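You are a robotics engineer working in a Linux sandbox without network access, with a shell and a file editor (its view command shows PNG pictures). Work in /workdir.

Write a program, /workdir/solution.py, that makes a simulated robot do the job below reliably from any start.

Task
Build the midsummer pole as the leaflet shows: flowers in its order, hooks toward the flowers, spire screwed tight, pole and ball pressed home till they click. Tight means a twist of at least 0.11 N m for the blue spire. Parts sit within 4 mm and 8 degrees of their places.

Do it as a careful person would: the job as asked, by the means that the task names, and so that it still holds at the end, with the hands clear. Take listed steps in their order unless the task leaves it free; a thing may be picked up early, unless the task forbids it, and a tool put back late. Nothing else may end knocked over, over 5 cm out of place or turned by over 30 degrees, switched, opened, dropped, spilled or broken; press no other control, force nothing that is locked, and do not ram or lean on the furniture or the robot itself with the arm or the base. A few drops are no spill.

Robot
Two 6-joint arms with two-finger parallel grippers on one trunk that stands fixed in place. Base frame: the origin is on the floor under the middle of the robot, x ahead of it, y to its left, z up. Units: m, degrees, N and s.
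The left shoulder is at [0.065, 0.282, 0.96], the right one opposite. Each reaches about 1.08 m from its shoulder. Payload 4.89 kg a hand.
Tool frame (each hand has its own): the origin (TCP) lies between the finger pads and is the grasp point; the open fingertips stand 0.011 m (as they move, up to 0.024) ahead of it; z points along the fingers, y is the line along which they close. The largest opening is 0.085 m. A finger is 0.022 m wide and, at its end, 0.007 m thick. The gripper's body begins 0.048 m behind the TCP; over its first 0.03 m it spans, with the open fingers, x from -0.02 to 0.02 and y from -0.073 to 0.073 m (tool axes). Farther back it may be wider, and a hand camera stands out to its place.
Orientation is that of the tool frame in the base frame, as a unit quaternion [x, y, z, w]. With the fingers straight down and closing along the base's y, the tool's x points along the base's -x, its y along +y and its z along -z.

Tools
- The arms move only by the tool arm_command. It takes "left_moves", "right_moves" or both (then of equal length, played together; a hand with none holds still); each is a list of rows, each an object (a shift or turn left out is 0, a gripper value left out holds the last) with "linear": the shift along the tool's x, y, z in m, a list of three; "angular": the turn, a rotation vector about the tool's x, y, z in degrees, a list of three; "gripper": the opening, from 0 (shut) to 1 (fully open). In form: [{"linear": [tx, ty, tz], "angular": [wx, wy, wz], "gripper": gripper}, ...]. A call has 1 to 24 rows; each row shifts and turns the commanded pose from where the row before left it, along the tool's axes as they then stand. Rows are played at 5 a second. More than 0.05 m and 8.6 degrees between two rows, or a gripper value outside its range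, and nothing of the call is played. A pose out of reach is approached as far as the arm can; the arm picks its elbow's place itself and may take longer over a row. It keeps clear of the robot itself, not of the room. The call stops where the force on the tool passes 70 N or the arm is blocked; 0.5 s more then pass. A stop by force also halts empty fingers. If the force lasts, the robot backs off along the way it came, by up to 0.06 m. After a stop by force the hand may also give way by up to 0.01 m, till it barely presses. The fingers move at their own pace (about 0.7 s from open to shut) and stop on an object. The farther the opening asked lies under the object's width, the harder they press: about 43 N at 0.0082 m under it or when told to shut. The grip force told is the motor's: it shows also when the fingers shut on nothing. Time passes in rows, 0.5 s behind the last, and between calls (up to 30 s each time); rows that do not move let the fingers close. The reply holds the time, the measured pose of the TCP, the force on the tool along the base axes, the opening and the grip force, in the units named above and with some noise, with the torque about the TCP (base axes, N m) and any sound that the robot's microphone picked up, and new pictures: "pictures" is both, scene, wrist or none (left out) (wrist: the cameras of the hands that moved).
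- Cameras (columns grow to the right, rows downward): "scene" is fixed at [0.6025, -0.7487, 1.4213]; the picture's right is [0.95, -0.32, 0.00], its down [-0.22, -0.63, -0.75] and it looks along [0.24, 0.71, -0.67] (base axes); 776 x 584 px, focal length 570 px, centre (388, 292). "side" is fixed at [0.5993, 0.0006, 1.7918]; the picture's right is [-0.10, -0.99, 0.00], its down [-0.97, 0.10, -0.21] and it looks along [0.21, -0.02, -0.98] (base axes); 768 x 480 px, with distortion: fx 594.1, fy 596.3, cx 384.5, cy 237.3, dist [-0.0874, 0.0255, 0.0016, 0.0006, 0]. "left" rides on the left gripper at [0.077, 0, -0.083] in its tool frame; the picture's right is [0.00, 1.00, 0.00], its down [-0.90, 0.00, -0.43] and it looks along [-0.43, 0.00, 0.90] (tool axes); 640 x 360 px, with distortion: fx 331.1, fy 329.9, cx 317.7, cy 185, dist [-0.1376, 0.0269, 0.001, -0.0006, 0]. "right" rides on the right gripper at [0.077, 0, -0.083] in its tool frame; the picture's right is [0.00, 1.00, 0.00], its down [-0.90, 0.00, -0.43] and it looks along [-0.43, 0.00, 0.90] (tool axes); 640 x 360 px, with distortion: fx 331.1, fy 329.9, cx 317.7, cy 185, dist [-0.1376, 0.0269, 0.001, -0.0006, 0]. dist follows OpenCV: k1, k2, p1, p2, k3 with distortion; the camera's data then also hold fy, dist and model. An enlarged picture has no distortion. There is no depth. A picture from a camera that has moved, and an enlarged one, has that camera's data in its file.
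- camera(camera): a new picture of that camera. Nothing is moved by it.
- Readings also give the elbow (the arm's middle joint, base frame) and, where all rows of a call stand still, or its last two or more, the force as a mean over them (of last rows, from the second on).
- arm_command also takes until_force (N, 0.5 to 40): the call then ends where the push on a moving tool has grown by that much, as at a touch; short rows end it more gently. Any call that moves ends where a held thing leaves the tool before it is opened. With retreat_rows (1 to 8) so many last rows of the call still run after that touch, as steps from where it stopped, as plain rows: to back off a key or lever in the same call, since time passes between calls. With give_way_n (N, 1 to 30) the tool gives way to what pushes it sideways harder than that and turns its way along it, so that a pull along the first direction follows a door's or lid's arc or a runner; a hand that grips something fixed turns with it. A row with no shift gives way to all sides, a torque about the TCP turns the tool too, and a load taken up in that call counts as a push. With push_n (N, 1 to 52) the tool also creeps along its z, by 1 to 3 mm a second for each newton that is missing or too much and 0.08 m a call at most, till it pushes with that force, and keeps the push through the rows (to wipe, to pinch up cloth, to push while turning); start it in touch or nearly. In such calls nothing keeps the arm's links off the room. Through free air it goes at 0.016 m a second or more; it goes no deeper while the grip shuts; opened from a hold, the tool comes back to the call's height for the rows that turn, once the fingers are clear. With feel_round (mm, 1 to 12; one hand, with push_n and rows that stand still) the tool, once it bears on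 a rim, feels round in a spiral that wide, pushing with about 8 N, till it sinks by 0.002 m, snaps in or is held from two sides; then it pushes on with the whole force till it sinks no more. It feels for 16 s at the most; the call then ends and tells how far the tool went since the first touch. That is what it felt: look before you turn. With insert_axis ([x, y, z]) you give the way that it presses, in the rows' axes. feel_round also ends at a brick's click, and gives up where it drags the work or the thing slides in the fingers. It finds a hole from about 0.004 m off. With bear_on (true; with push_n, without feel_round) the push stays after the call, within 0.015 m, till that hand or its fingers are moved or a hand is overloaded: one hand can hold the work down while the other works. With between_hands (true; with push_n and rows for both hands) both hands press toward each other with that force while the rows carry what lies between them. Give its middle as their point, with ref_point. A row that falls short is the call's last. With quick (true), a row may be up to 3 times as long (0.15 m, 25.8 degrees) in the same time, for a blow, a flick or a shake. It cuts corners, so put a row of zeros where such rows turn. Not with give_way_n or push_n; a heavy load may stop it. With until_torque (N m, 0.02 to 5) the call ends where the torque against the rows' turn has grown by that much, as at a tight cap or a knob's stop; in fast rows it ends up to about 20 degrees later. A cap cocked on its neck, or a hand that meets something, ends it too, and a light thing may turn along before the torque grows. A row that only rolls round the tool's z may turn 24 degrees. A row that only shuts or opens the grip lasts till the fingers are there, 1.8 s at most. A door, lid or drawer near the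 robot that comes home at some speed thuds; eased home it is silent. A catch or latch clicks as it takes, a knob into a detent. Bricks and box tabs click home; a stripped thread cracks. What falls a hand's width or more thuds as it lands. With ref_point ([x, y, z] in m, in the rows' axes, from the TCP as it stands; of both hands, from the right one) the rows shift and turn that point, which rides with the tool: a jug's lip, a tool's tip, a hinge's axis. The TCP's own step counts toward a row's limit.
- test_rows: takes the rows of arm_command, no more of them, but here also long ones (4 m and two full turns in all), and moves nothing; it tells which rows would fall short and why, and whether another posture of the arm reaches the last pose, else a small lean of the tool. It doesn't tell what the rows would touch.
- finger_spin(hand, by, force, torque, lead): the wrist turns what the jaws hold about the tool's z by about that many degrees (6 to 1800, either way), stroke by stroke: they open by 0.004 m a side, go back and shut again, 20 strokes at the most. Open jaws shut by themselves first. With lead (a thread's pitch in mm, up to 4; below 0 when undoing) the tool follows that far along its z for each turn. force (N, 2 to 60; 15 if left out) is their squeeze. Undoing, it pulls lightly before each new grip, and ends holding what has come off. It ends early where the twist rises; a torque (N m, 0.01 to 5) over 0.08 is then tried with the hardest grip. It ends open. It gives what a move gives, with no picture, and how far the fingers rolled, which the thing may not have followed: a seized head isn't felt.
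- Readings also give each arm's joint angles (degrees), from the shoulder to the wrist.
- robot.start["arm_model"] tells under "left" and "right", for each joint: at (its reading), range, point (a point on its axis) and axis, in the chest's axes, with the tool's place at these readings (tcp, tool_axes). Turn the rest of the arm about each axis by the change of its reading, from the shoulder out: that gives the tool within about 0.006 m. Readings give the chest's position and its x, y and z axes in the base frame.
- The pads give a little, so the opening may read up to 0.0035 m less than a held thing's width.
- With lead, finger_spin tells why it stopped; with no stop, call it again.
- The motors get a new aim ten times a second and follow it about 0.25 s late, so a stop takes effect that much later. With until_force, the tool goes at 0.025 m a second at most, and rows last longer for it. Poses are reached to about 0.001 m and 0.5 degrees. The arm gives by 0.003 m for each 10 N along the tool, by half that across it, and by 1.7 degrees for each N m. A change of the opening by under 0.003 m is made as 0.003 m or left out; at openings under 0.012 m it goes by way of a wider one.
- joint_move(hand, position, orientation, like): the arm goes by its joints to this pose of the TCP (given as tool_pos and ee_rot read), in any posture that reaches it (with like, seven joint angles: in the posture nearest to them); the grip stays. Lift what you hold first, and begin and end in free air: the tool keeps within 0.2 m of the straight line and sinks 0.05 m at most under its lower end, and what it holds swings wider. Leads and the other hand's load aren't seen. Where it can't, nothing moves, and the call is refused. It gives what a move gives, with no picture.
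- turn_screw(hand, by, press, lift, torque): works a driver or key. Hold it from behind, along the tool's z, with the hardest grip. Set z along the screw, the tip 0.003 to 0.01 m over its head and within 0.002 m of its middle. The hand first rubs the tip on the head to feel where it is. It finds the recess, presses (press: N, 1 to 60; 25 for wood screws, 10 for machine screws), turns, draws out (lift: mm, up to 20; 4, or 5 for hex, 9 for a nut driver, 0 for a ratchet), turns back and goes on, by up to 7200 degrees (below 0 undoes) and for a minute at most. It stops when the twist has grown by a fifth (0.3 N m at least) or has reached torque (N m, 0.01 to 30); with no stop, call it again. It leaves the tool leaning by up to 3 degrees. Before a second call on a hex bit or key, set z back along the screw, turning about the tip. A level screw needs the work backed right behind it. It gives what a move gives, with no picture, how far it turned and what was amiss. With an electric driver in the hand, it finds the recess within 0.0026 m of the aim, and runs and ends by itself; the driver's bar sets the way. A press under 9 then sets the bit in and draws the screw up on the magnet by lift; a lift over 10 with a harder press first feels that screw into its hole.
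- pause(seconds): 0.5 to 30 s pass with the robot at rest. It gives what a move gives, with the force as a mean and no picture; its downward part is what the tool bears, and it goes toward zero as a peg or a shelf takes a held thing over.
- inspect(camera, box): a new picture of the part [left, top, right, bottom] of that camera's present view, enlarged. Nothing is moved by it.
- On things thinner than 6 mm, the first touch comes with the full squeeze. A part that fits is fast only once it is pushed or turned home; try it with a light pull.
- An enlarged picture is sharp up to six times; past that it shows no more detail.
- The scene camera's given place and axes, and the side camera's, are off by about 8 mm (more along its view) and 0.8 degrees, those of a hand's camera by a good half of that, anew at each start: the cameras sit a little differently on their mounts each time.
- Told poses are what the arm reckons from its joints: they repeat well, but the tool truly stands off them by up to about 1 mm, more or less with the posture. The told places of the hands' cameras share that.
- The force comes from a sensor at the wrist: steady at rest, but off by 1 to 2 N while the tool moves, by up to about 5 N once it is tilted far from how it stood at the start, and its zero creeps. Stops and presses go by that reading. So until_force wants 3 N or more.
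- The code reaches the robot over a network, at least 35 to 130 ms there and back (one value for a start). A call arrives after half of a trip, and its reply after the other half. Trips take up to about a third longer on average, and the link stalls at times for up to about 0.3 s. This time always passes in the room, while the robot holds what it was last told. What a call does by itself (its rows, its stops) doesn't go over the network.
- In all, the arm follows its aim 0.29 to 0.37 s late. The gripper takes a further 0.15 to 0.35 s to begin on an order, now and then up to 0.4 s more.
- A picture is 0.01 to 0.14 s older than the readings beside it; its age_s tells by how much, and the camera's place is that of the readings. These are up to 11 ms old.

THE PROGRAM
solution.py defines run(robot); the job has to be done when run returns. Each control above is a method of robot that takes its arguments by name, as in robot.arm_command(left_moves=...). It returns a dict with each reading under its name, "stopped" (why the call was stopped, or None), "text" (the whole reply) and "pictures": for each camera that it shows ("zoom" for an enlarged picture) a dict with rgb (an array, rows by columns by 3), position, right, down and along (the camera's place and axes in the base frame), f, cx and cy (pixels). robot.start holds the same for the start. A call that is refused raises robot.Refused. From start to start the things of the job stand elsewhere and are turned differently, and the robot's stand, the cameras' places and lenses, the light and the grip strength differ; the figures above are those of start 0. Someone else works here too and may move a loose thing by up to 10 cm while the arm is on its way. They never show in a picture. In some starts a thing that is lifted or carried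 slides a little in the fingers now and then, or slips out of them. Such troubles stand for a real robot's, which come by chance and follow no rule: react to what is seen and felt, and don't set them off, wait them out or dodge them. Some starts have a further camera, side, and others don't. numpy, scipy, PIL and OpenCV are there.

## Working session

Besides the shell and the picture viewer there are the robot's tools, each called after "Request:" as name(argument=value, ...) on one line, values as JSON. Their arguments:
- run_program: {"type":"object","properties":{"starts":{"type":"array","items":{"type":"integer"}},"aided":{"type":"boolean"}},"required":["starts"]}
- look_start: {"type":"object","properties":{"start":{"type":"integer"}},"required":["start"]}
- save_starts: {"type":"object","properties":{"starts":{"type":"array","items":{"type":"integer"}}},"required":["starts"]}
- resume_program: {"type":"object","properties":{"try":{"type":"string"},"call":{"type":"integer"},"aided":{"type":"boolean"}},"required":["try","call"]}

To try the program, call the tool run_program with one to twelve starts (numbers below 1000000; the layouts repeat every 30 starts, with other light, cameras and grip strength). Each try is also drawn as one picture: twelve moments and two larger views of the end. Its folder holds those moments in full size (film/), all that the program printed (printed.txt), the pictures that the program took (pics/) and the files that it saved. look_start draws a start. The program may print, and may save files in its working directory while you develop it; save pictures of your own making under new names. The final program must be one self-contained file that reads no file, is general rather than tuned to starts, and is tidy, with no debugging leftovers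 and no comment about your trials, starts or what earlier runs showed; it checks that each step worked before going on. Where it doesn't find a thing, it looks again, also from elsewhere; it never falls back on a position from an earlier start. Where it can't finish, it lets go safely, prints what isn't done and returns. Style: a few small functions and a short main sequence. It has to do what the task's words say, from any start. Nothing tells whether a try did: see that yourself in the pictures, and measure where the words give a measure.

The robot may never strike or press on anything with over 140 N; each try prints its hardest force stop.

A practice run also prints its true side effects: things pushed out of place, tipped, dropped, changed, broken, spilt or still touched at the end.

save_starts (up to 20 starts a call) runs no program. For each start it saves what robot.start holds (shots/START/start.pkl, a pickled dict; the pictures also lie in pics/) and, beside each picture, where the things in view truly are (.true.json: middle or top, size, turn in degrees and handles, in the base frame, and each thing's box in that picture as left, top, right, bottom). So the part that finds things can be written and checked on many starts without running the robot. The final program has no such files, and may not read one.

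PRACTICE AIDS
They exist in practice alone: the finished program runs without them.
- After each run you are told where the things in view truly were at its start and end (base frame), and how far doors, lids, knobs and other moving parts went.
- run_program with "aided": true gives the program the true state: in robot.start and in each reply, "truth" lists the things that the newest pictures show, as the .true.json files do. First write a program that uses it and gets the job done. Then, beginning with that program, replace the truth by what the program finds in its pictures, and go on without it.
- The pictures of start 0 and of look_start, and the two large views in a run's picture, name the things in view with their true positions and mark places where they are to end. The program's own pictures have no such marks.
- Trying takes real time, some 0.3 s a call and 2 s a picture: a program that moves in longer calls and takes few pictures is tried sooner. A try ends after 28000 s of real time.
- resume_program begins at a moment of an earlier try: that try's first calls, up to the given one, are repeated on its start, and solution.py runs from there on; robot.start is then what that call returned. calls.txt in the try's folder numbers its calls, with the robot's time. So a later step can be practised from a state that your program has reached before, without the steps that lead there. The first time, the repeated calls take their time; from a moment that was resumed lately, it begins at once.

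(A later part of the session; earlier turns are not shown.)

View /workdir/runs/047_start132/film.png

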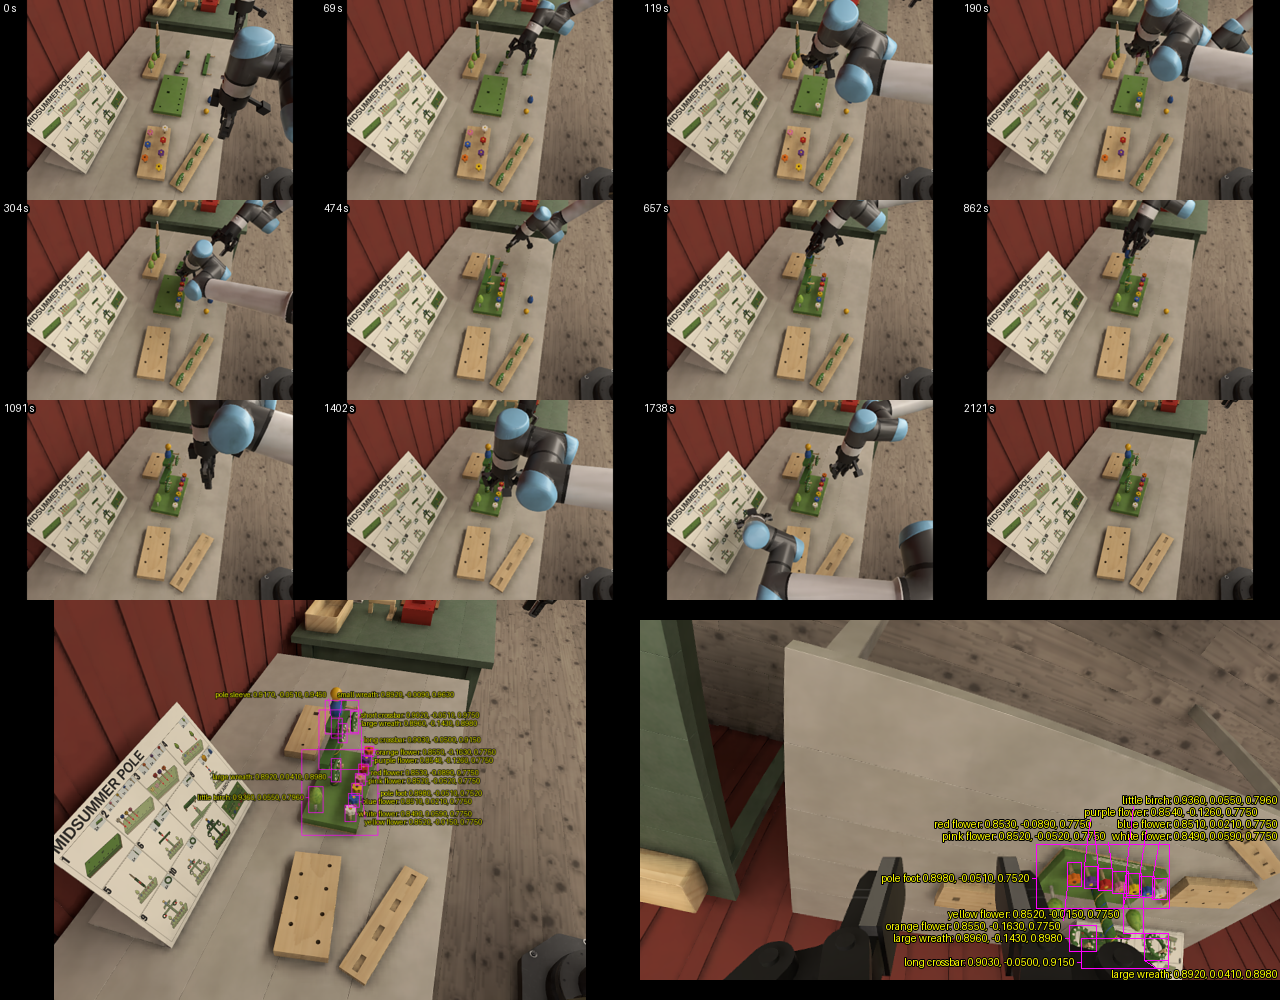

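Request:
run_program(starts=[141,147])

```text
start 141: the program ran to its end; ended at 1025 s after 555 calls; force stops 0; side effects: none; picture: runs/048_start141/film.png
truly, at the start (base frame, m): pole foot middle [0.869, -0.043, 0.752], turned -80.0 degrees; long crossbar middle [0.715, -0.367, 0.747], turned -68.0 degrees; large wreath middle [0.668, 0.292, 0.771], turned -92.0 degrees; large wreath middle [0.665, 0.221, 0.771], turned -92.0 degrees; short crossbar middle [0.828, -0.314, 0.747], turned -89.0 degrees; small wreath middle [0.662, 0.149, 0.766], turned -92.0 degrees; small wreath middle [0.659, 0.077, 0.766], turned -92.0 degrees; pole sleeve middle [0.847, -0.431, 0.763], turned -110.0 degrees; white flower middle [0.881, 0.154, 0.775], turned -83.0 degrees; blue flower middle [0.928, 0.247, 0.775], turned -83.0 degrees; yellow flower middle [0.86, 0.326, 0.775], turned -83.0 degrees; pink flower middle [0.935, 0.189, 0.775], turned -83.0 degrees; red flower middle [0.874, 0.211, 0.775], turned -83.0 degrees; purple flower middle [0.867, 0.269, 0.775], turned -83.0 degrees; orange flower middle [0.921, 0.304, 0.775], turned -83.0 degrees; little birch middle [0.953, -0.297, 0.796], turned -65.0 degrees
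truly, at the end (base frame, m): pole foot middle [0.876, -0.043, 0.752], turned -83.0 degrees; long crossbar middle [0.881, -0.043, 0.915], turned -83.0 degrees; large wreath middle [0.862, 0.047, 0.898], turned -84.0 degrees; large wreath middle [0.881, -0.136, 0.898], turned -84.0 degrees; short crossbar middle [0.881, -0.043, 0.975], turned -84.0 degrees; small wreath middle [0.875, -0.086, 0.963], turned -84.0 degrees; small wreath middle [0.867, -0.002, 0.963], turned -84.0 degrees; pole sleeve middle [0.895, -0.041, 0.945], turned -90.0 degrees; white flower middle [0.817, 0.061, 0.775], turned -83.0 degrees; blue flower middle [0.822, 0.025, 0.775], turned -144.0 degrees; yellow flower middle [0.826, -0.012, 0.775], turned -144.0 degrees; pink flower middle [0.831, -0.048, 0.775], turned -142.0 degrees; red flower middle [0.835, -0.085, 0.775], turned -144.0 degrees; purple flower middle [0.84, -0.122, 0.775], turned -143.0 degrees; orange flower middle [0.844, -0.158, 0.775], turned -146.0 degrees; little birch middle [0.903, 0.066, 0.796], turned -43.0 degrees

start 147: the program ran to its end; ended at 1109 s after 578 calls; force stops 0; side effects: none; picture: runs/048_start147/film.png
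truly, at the start (base frame, m): pole foot middle [0.886, -0.053, 0.752], turned -104.0 degrees; long crossbar middle [0.693, -0.297, 0.747], turned -112.0 degrees; large wreath middle [0.688, 0.352, 0.771], turned -85.0 degrees; large wreath middle [0.694, 0.281, 0.771], turned -85.0 degrees; short crossbar middle [0.83, -0.285, 0.747], turned -104.0 degrees; small wreath middle [0.7, 0.209, 0.766], turned -85.0 degrees; small wreath middle [0.705, 0.137, 0.766], turned -85.0 degrees; pole sleeve middle [0.867, -0.431, 0.763], turned -90.0 degrees; white flower middle [0.86, 0.152, 0.775], turned -86.0 degrees; blue flower middle [0.912, 0.242, 0.775], turned -86.0 degrees; yellow flower middle [0.849, 0.325, 0.775], turned -86.0 degrees; pink flower middle [0.916, 0.184, 0.775], turned -86.0 degrees; red flower middle [0.856, 0.21, 0.775], turned -86.0 degrees; purple flower middle [0.853, 0.267, 0.775], turned -86.0 degrees; orange flower middle [0.909, 0.3, 0.775], turned -86.0 degrees; little birch middle [0.963, -0.269, 0.796], turned -93.0 degrees
truly, at the end (base frame, m): pole foot middle [0.896, -0.057, 0.752], turned -109.0 degrees; long crossbar middle [0.901, -0.058, 0.915], turned -109.0 degrees; large wreath middle [0.861, -0.141, 0.898], turned -109.0 degrees; large wreath middle [0.922, 0.032, 0.898], turned -108.0 degrees; short crossbar middle [0.901, -0.058, 0.975], turned -109.0 degrees; small wreath middle [0.879, -0.095, 0.963], turned -109.0 degrees; small wreath middle [0.906, -0.015, 0.963], turned -109.0 degrees; pole sleeve middle [0.915, -0.063, 0.945], turned -63.0 degrees; white flower middle [0.889, 0.064, 0.775], turned -109.0 degrees; blue flower middle [0.876, 0.028, 0.775], turned -50.0 degrees; yellow flower middle [0.865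, -0.006, 0.775], turned -168.0 degrees; pink flower middle [0.853, -0.041, 0.775], turned -169.0 degrees; red flower middle [0.841, -0.077, 0.775], turned -171.0 degrees; purple flower middle [0.829, -0.112, 0.775], turned -170.0 degrees; orange flower middle [0.817, -0.146, 0.775], turned -169.0 degrees; little birch middle [0.964, 0.028, 0.796], turned -77.0 degrees
```

```bash
cd /workdir; cat dev/mz.py; ls runs/047_start132/pics/*.png | sed 's/.*\///' | awk -F_ '$1>=520 && $1<=570' | tr '\n' ' '; ls runs/047_start132 runs/047_start132/film; grep -n "stopped on its way" -B12 -A3 solution.py
```

```text
# mz.py RUN COLS n.. : montage of the program's own pictures of a clean run
import sys,glob,cv2,json,numpy as np
run,cols,*ns=sys.argv[1:]; cols=int(cols); ims=[]
for n in ns:
    f=__import__('clean').files(run)[int(n)]; im=cv2.imread(f)[::-1,::-1].copy(); j=json.load(open(f[:-3]+'json'))
    cv2.putText(im,f"{n} {np.round(j['position'],2)}",(4,16),0,.55,(255,255,0),1); ims.append(im)
h=max(i.shape[0] for i in ims); w=max(i.shape[1] for i in ims); o=np.zeros(((len(ims)+cols-1)//cols*h,cols*w,3),np.uint8)
for k,i in enumerate(ims): o[k//cols*h:k//cols*h+i.shape[0],k%cols*w:k%cols*w+i.shape[1]]=i
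cv2.imwrite('/workdir/dev/m1.png',o)
520_zoom.png 531_zoom.png 532_zoom.png 537_zoom.png 538_zoom.png 542_zoom.png 554_zoom.png 555_zoom.png 560_zoom.png 561_zoom.png 564_zoom.png runs/047_start132:
calls.txt
film
film.png
pics
printed.txt
solution.py

runs/047_start132/film:
00_0s.png
01_69s.png
02_119s.png
03_190s.png
04_304s.png
05_474s.png
06_657s.png
07_862s.png
08_1091s.png
09_1402s.png
10_1738s.png
11_2121s.png
769-            if fault:
770-                others.append((fault, poses, min(rooms)))
771-            else:
772-                yield poses, min(rooms)
773-        yield from (option[1:] for option in sorted(others, key=lambda option: option[0]))
774-
775-    def go(self, arm, target, opening=None):
776-        """Takes the best route that the arm can follow, by feel if it may touch; tells whether there was one."""
777-        for poses, room in self.routes(arm, target, opening or arm.opening):
778-            if arm.can_follow(poses):
779-                if arm.follow(poses, opening, **({'until_force': 12} if room < 0 else {})):
780-                    return True
781:                raise Mishap(f'the {arm.side} arm was stopped on its way')
782-        return False
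783-
784-    def reach(self, arm, target, opening=None):
```

```bash
cd /workdir; export OMP_NUM_THREADS=1; for d in runs/047_start* runs/048_start* runs/044_start119 runs/044_start12*; do echo "$d: $(cat $d/printed.txt | tr '\n' '|')"; done; cat dev/last.py; cmp solution.py runs/048_start147/solution.py && cmp solution.py runs/047_start143/solution.py && echo same; timeout 60 python dev/last.py 047 && cp dev/m1.png dev/e47.png; timeout 60 python dev/last.py 048 && cp dev/m1.png dev/e48.png
```

```text
runs/047_start132: Trouble: the short bar is not in the hand.|Trouble: the left arm was stopped on its way.|Stopped: the small right wreath is not found. Not done: small right wreath|
runs/047_start135: 
runs/047_start138: 
runs/047_start143: 
runs/048_start141: 
runs/048_start147: 
runs/044_start119: 
runs/044_start122: Trouble: the fingers missed the short bar.|
runs/044_start125: Trouble: the purple flower is not in its place.|Trouble: the orange flower is not in the hand.|
runs/044_start128: 
# last.py RUN : per start, the end scene (crop) and the last two enlarged pictures
import sys,glob,os,cv2,numpy as np
rows=[]
ds=sorted(glob.glob(f'/workdir/runs/{sys.argv[1]}_start*'),key=lambda d:int(d.split('start')[1]))
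if len(sys.argv)>2: ds=[d for d in ds if d.split('start')[1] in sys.argv[2:]]
for d in ds:
    z=sorted(glob.glob(d+'/pics/*zoom*.png'),key=lambda p:int(os.path.basename(p).split('_')[0]))[-2:]
    f=sorted(p for p in glob.glob(d+'/film/*') if p[-3:] in('png','jpg'))
    ims=[cv2.imread(p) for p in [f[11]]+z]
    ims=[cv2.resize(i,(int(i.shape[1]*330/i.shape[0]),330)) for i in ims]
    r=np.hstack(ims); cv2.putText(r,d.split('/')[-1],(5,20),0,.6,(255,255,255),2); rows.append(r)
w=max(r.shape[1] for r in rows)
cv2.imwrite('/workdir/dev/m1.png',np.vstack([np.pad(r,((0,4),(0,w-r.shape[1]),(0,0))) for r in rows]))
same
```

View /workdir/dev/e47.png

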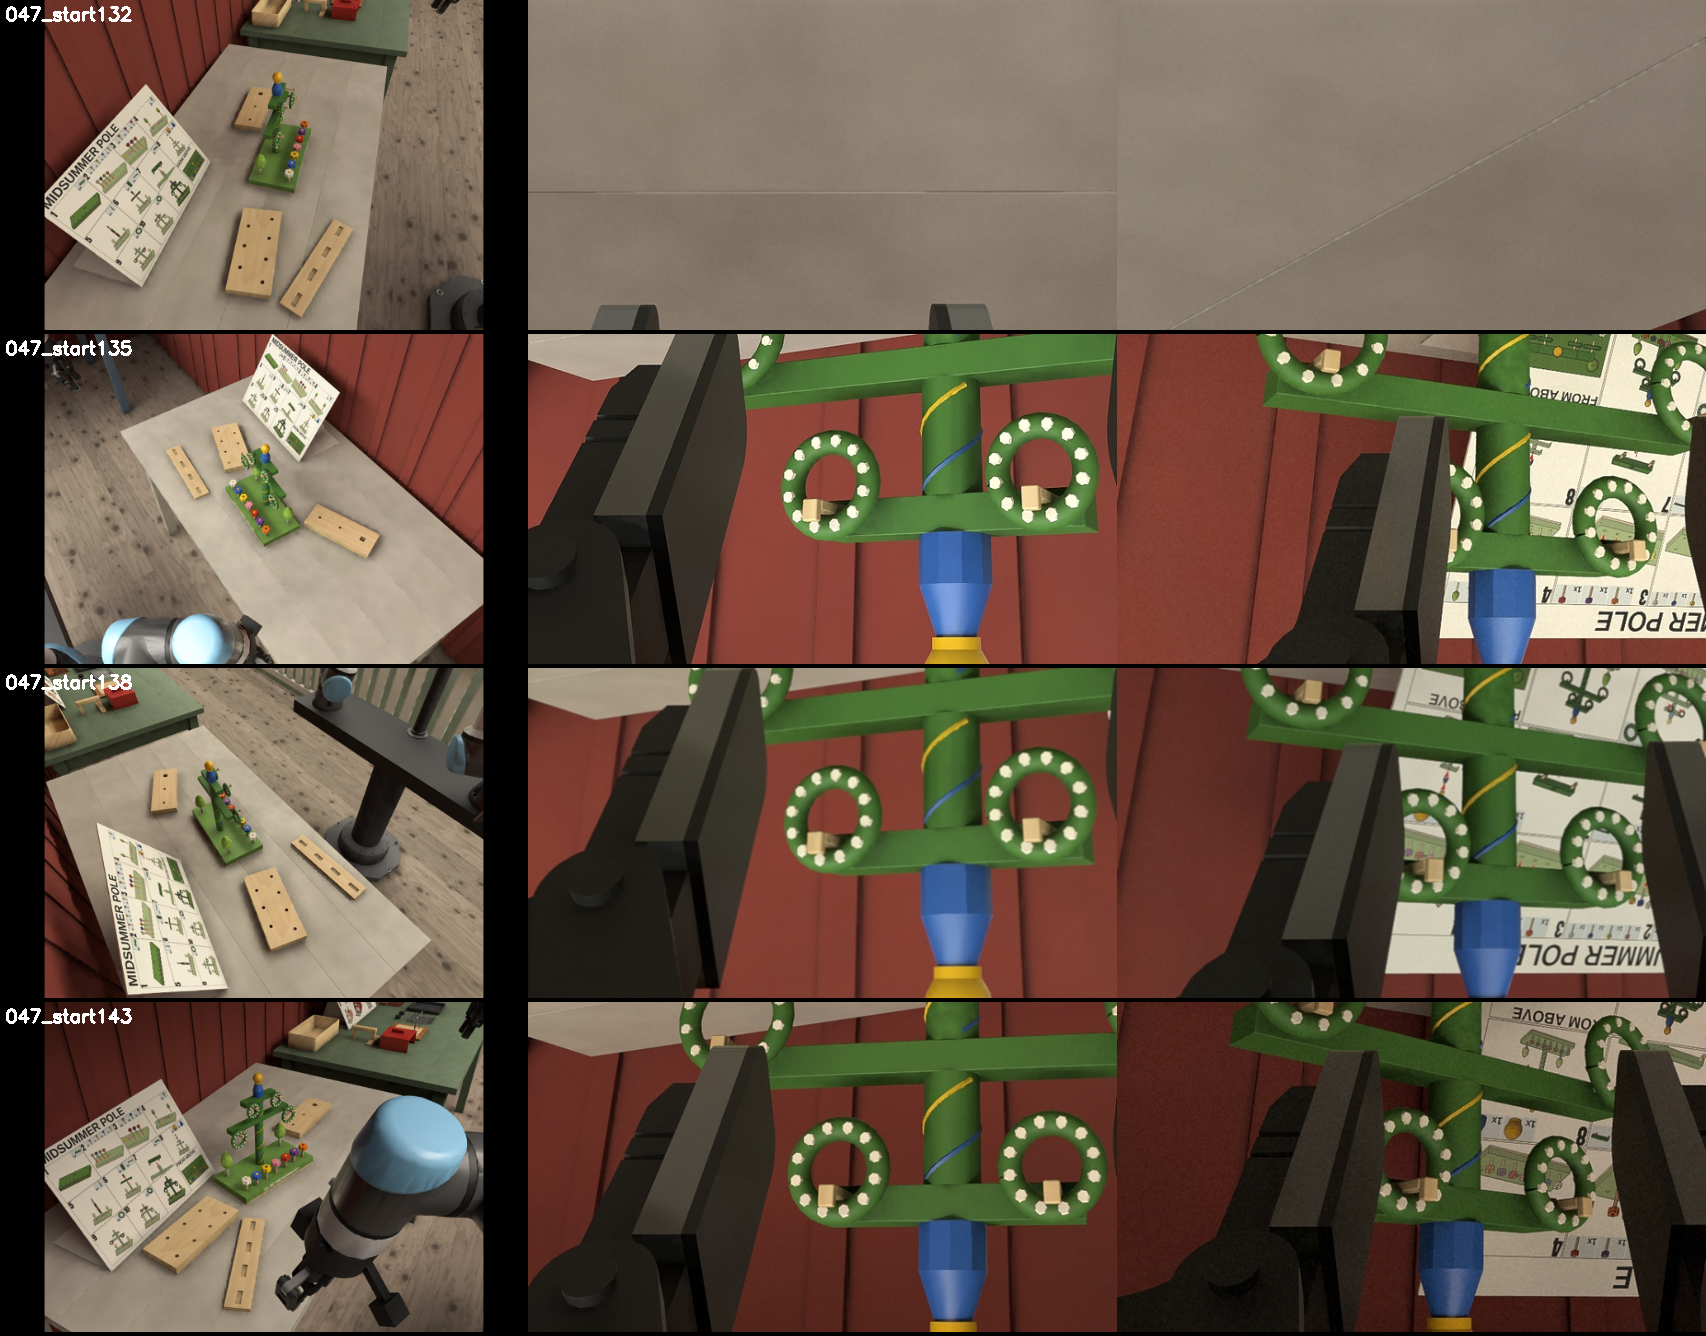

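View /workdir/dev/e48.png

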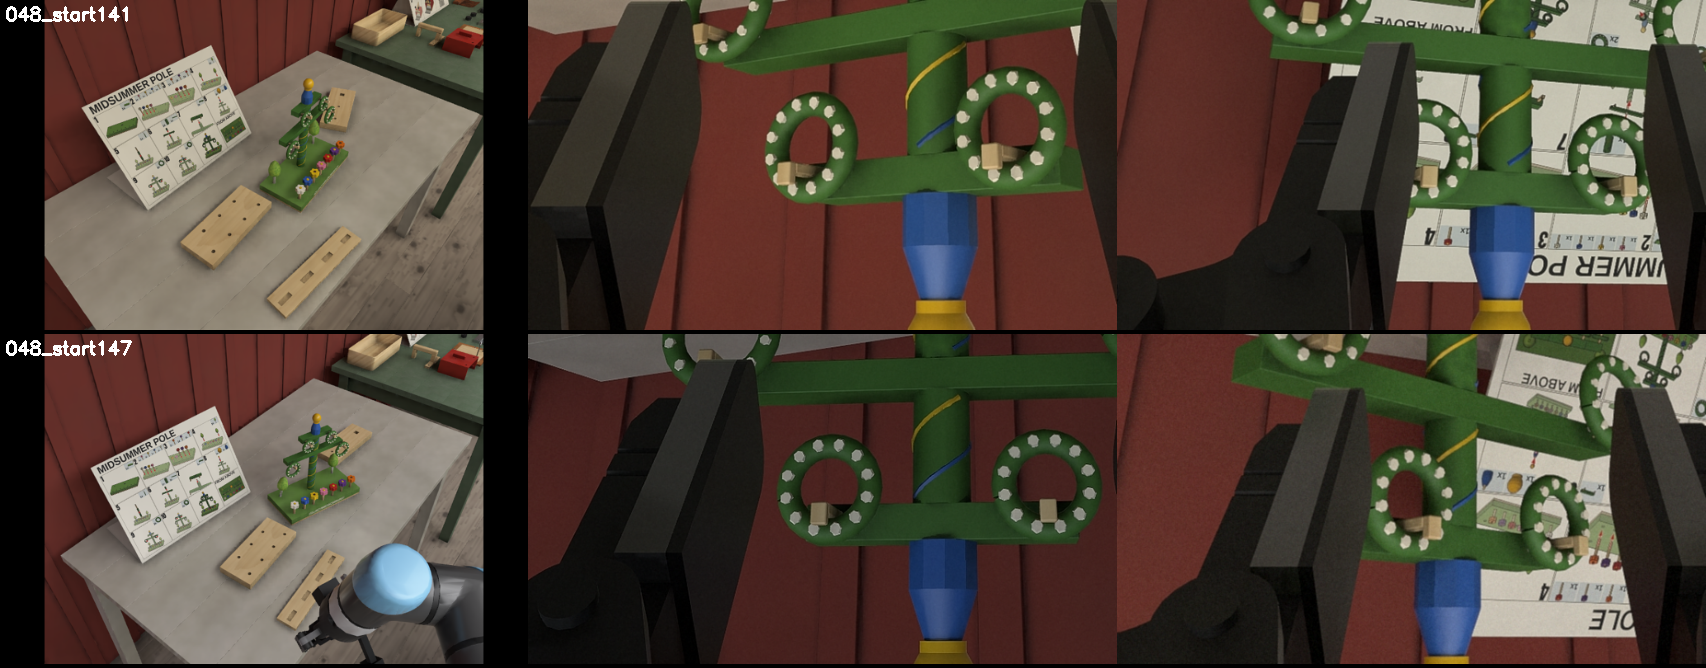

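```bash
cd /workdir; export OMP_NUM_THREADS=1; PYTHONPATH=dev timeout 60 python dev/mz.py runs/047_start132 3 530 543 546 || (cat dev/clean.py; PYTHONPATH=dev timeout 60 python dev/mz.py 047_start132 3 530 543 546); tail -5 solution.py
```

```text
import glob,os
def files(run):
    ns=[int(l.split()[0]) for l in open(f'/workdir/runs/{run}/calls.txt') if 'inspect' in l]
    fs=sorted(glob.glob(f'/workdir/runs/{run}/pics/*_zoom.png'),key=lambda f:int(os.path.basename(f).split('_')[0]))
    assert len(ns)==len(fs),(len(ns),len(fs)); return dict(zip(ns,fs))
        for part in missing:
            install(bench, part)
    except (Mishap, Lost, robot.Refused) as trouble:
        print(f'Stopped: {trouble}. Not done:', ', '.join(part.name for part in bench.parts if not part.placed))
    stand_back(bench)
Traceback (most recent call last):
  File "/workdir/dev/mz.py", line 2, in <module>
    import sys,glob,cv2,json,numpy as np
ModuleNotFoundError: No module named 'cv2'
Traceback (most recent call last):
  File "/workdir/dev/mz.py", line 2, in <module>
    import sys,glob,cv2,json,numpy as np
ModuleNotFoundError: No module named 'cv2'
```

View /workdir/dev/m1.png

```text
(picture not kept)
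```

```bash
cd /workdir; export OMP_NUM_THREADS=1; timeout 60 python dev/mz.py 047_start132 3 530 543 546; cmp solution.py runs/048_start147/solution.py && echo "solution.py unchanged"
```

```text
solution.py unchanged
```

View /workdir/dev/m1.png

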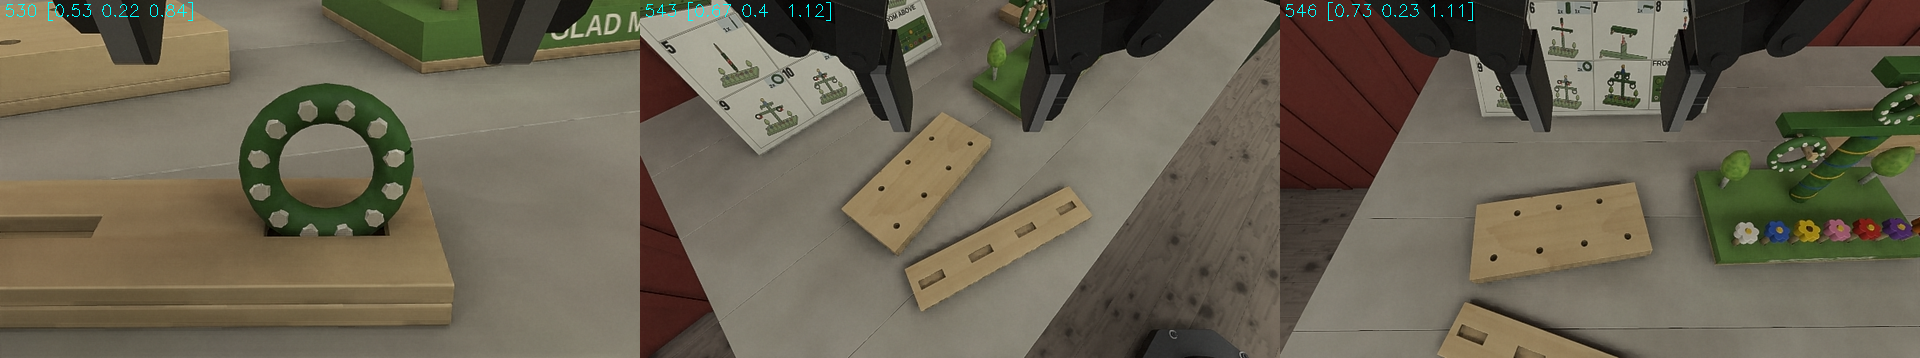

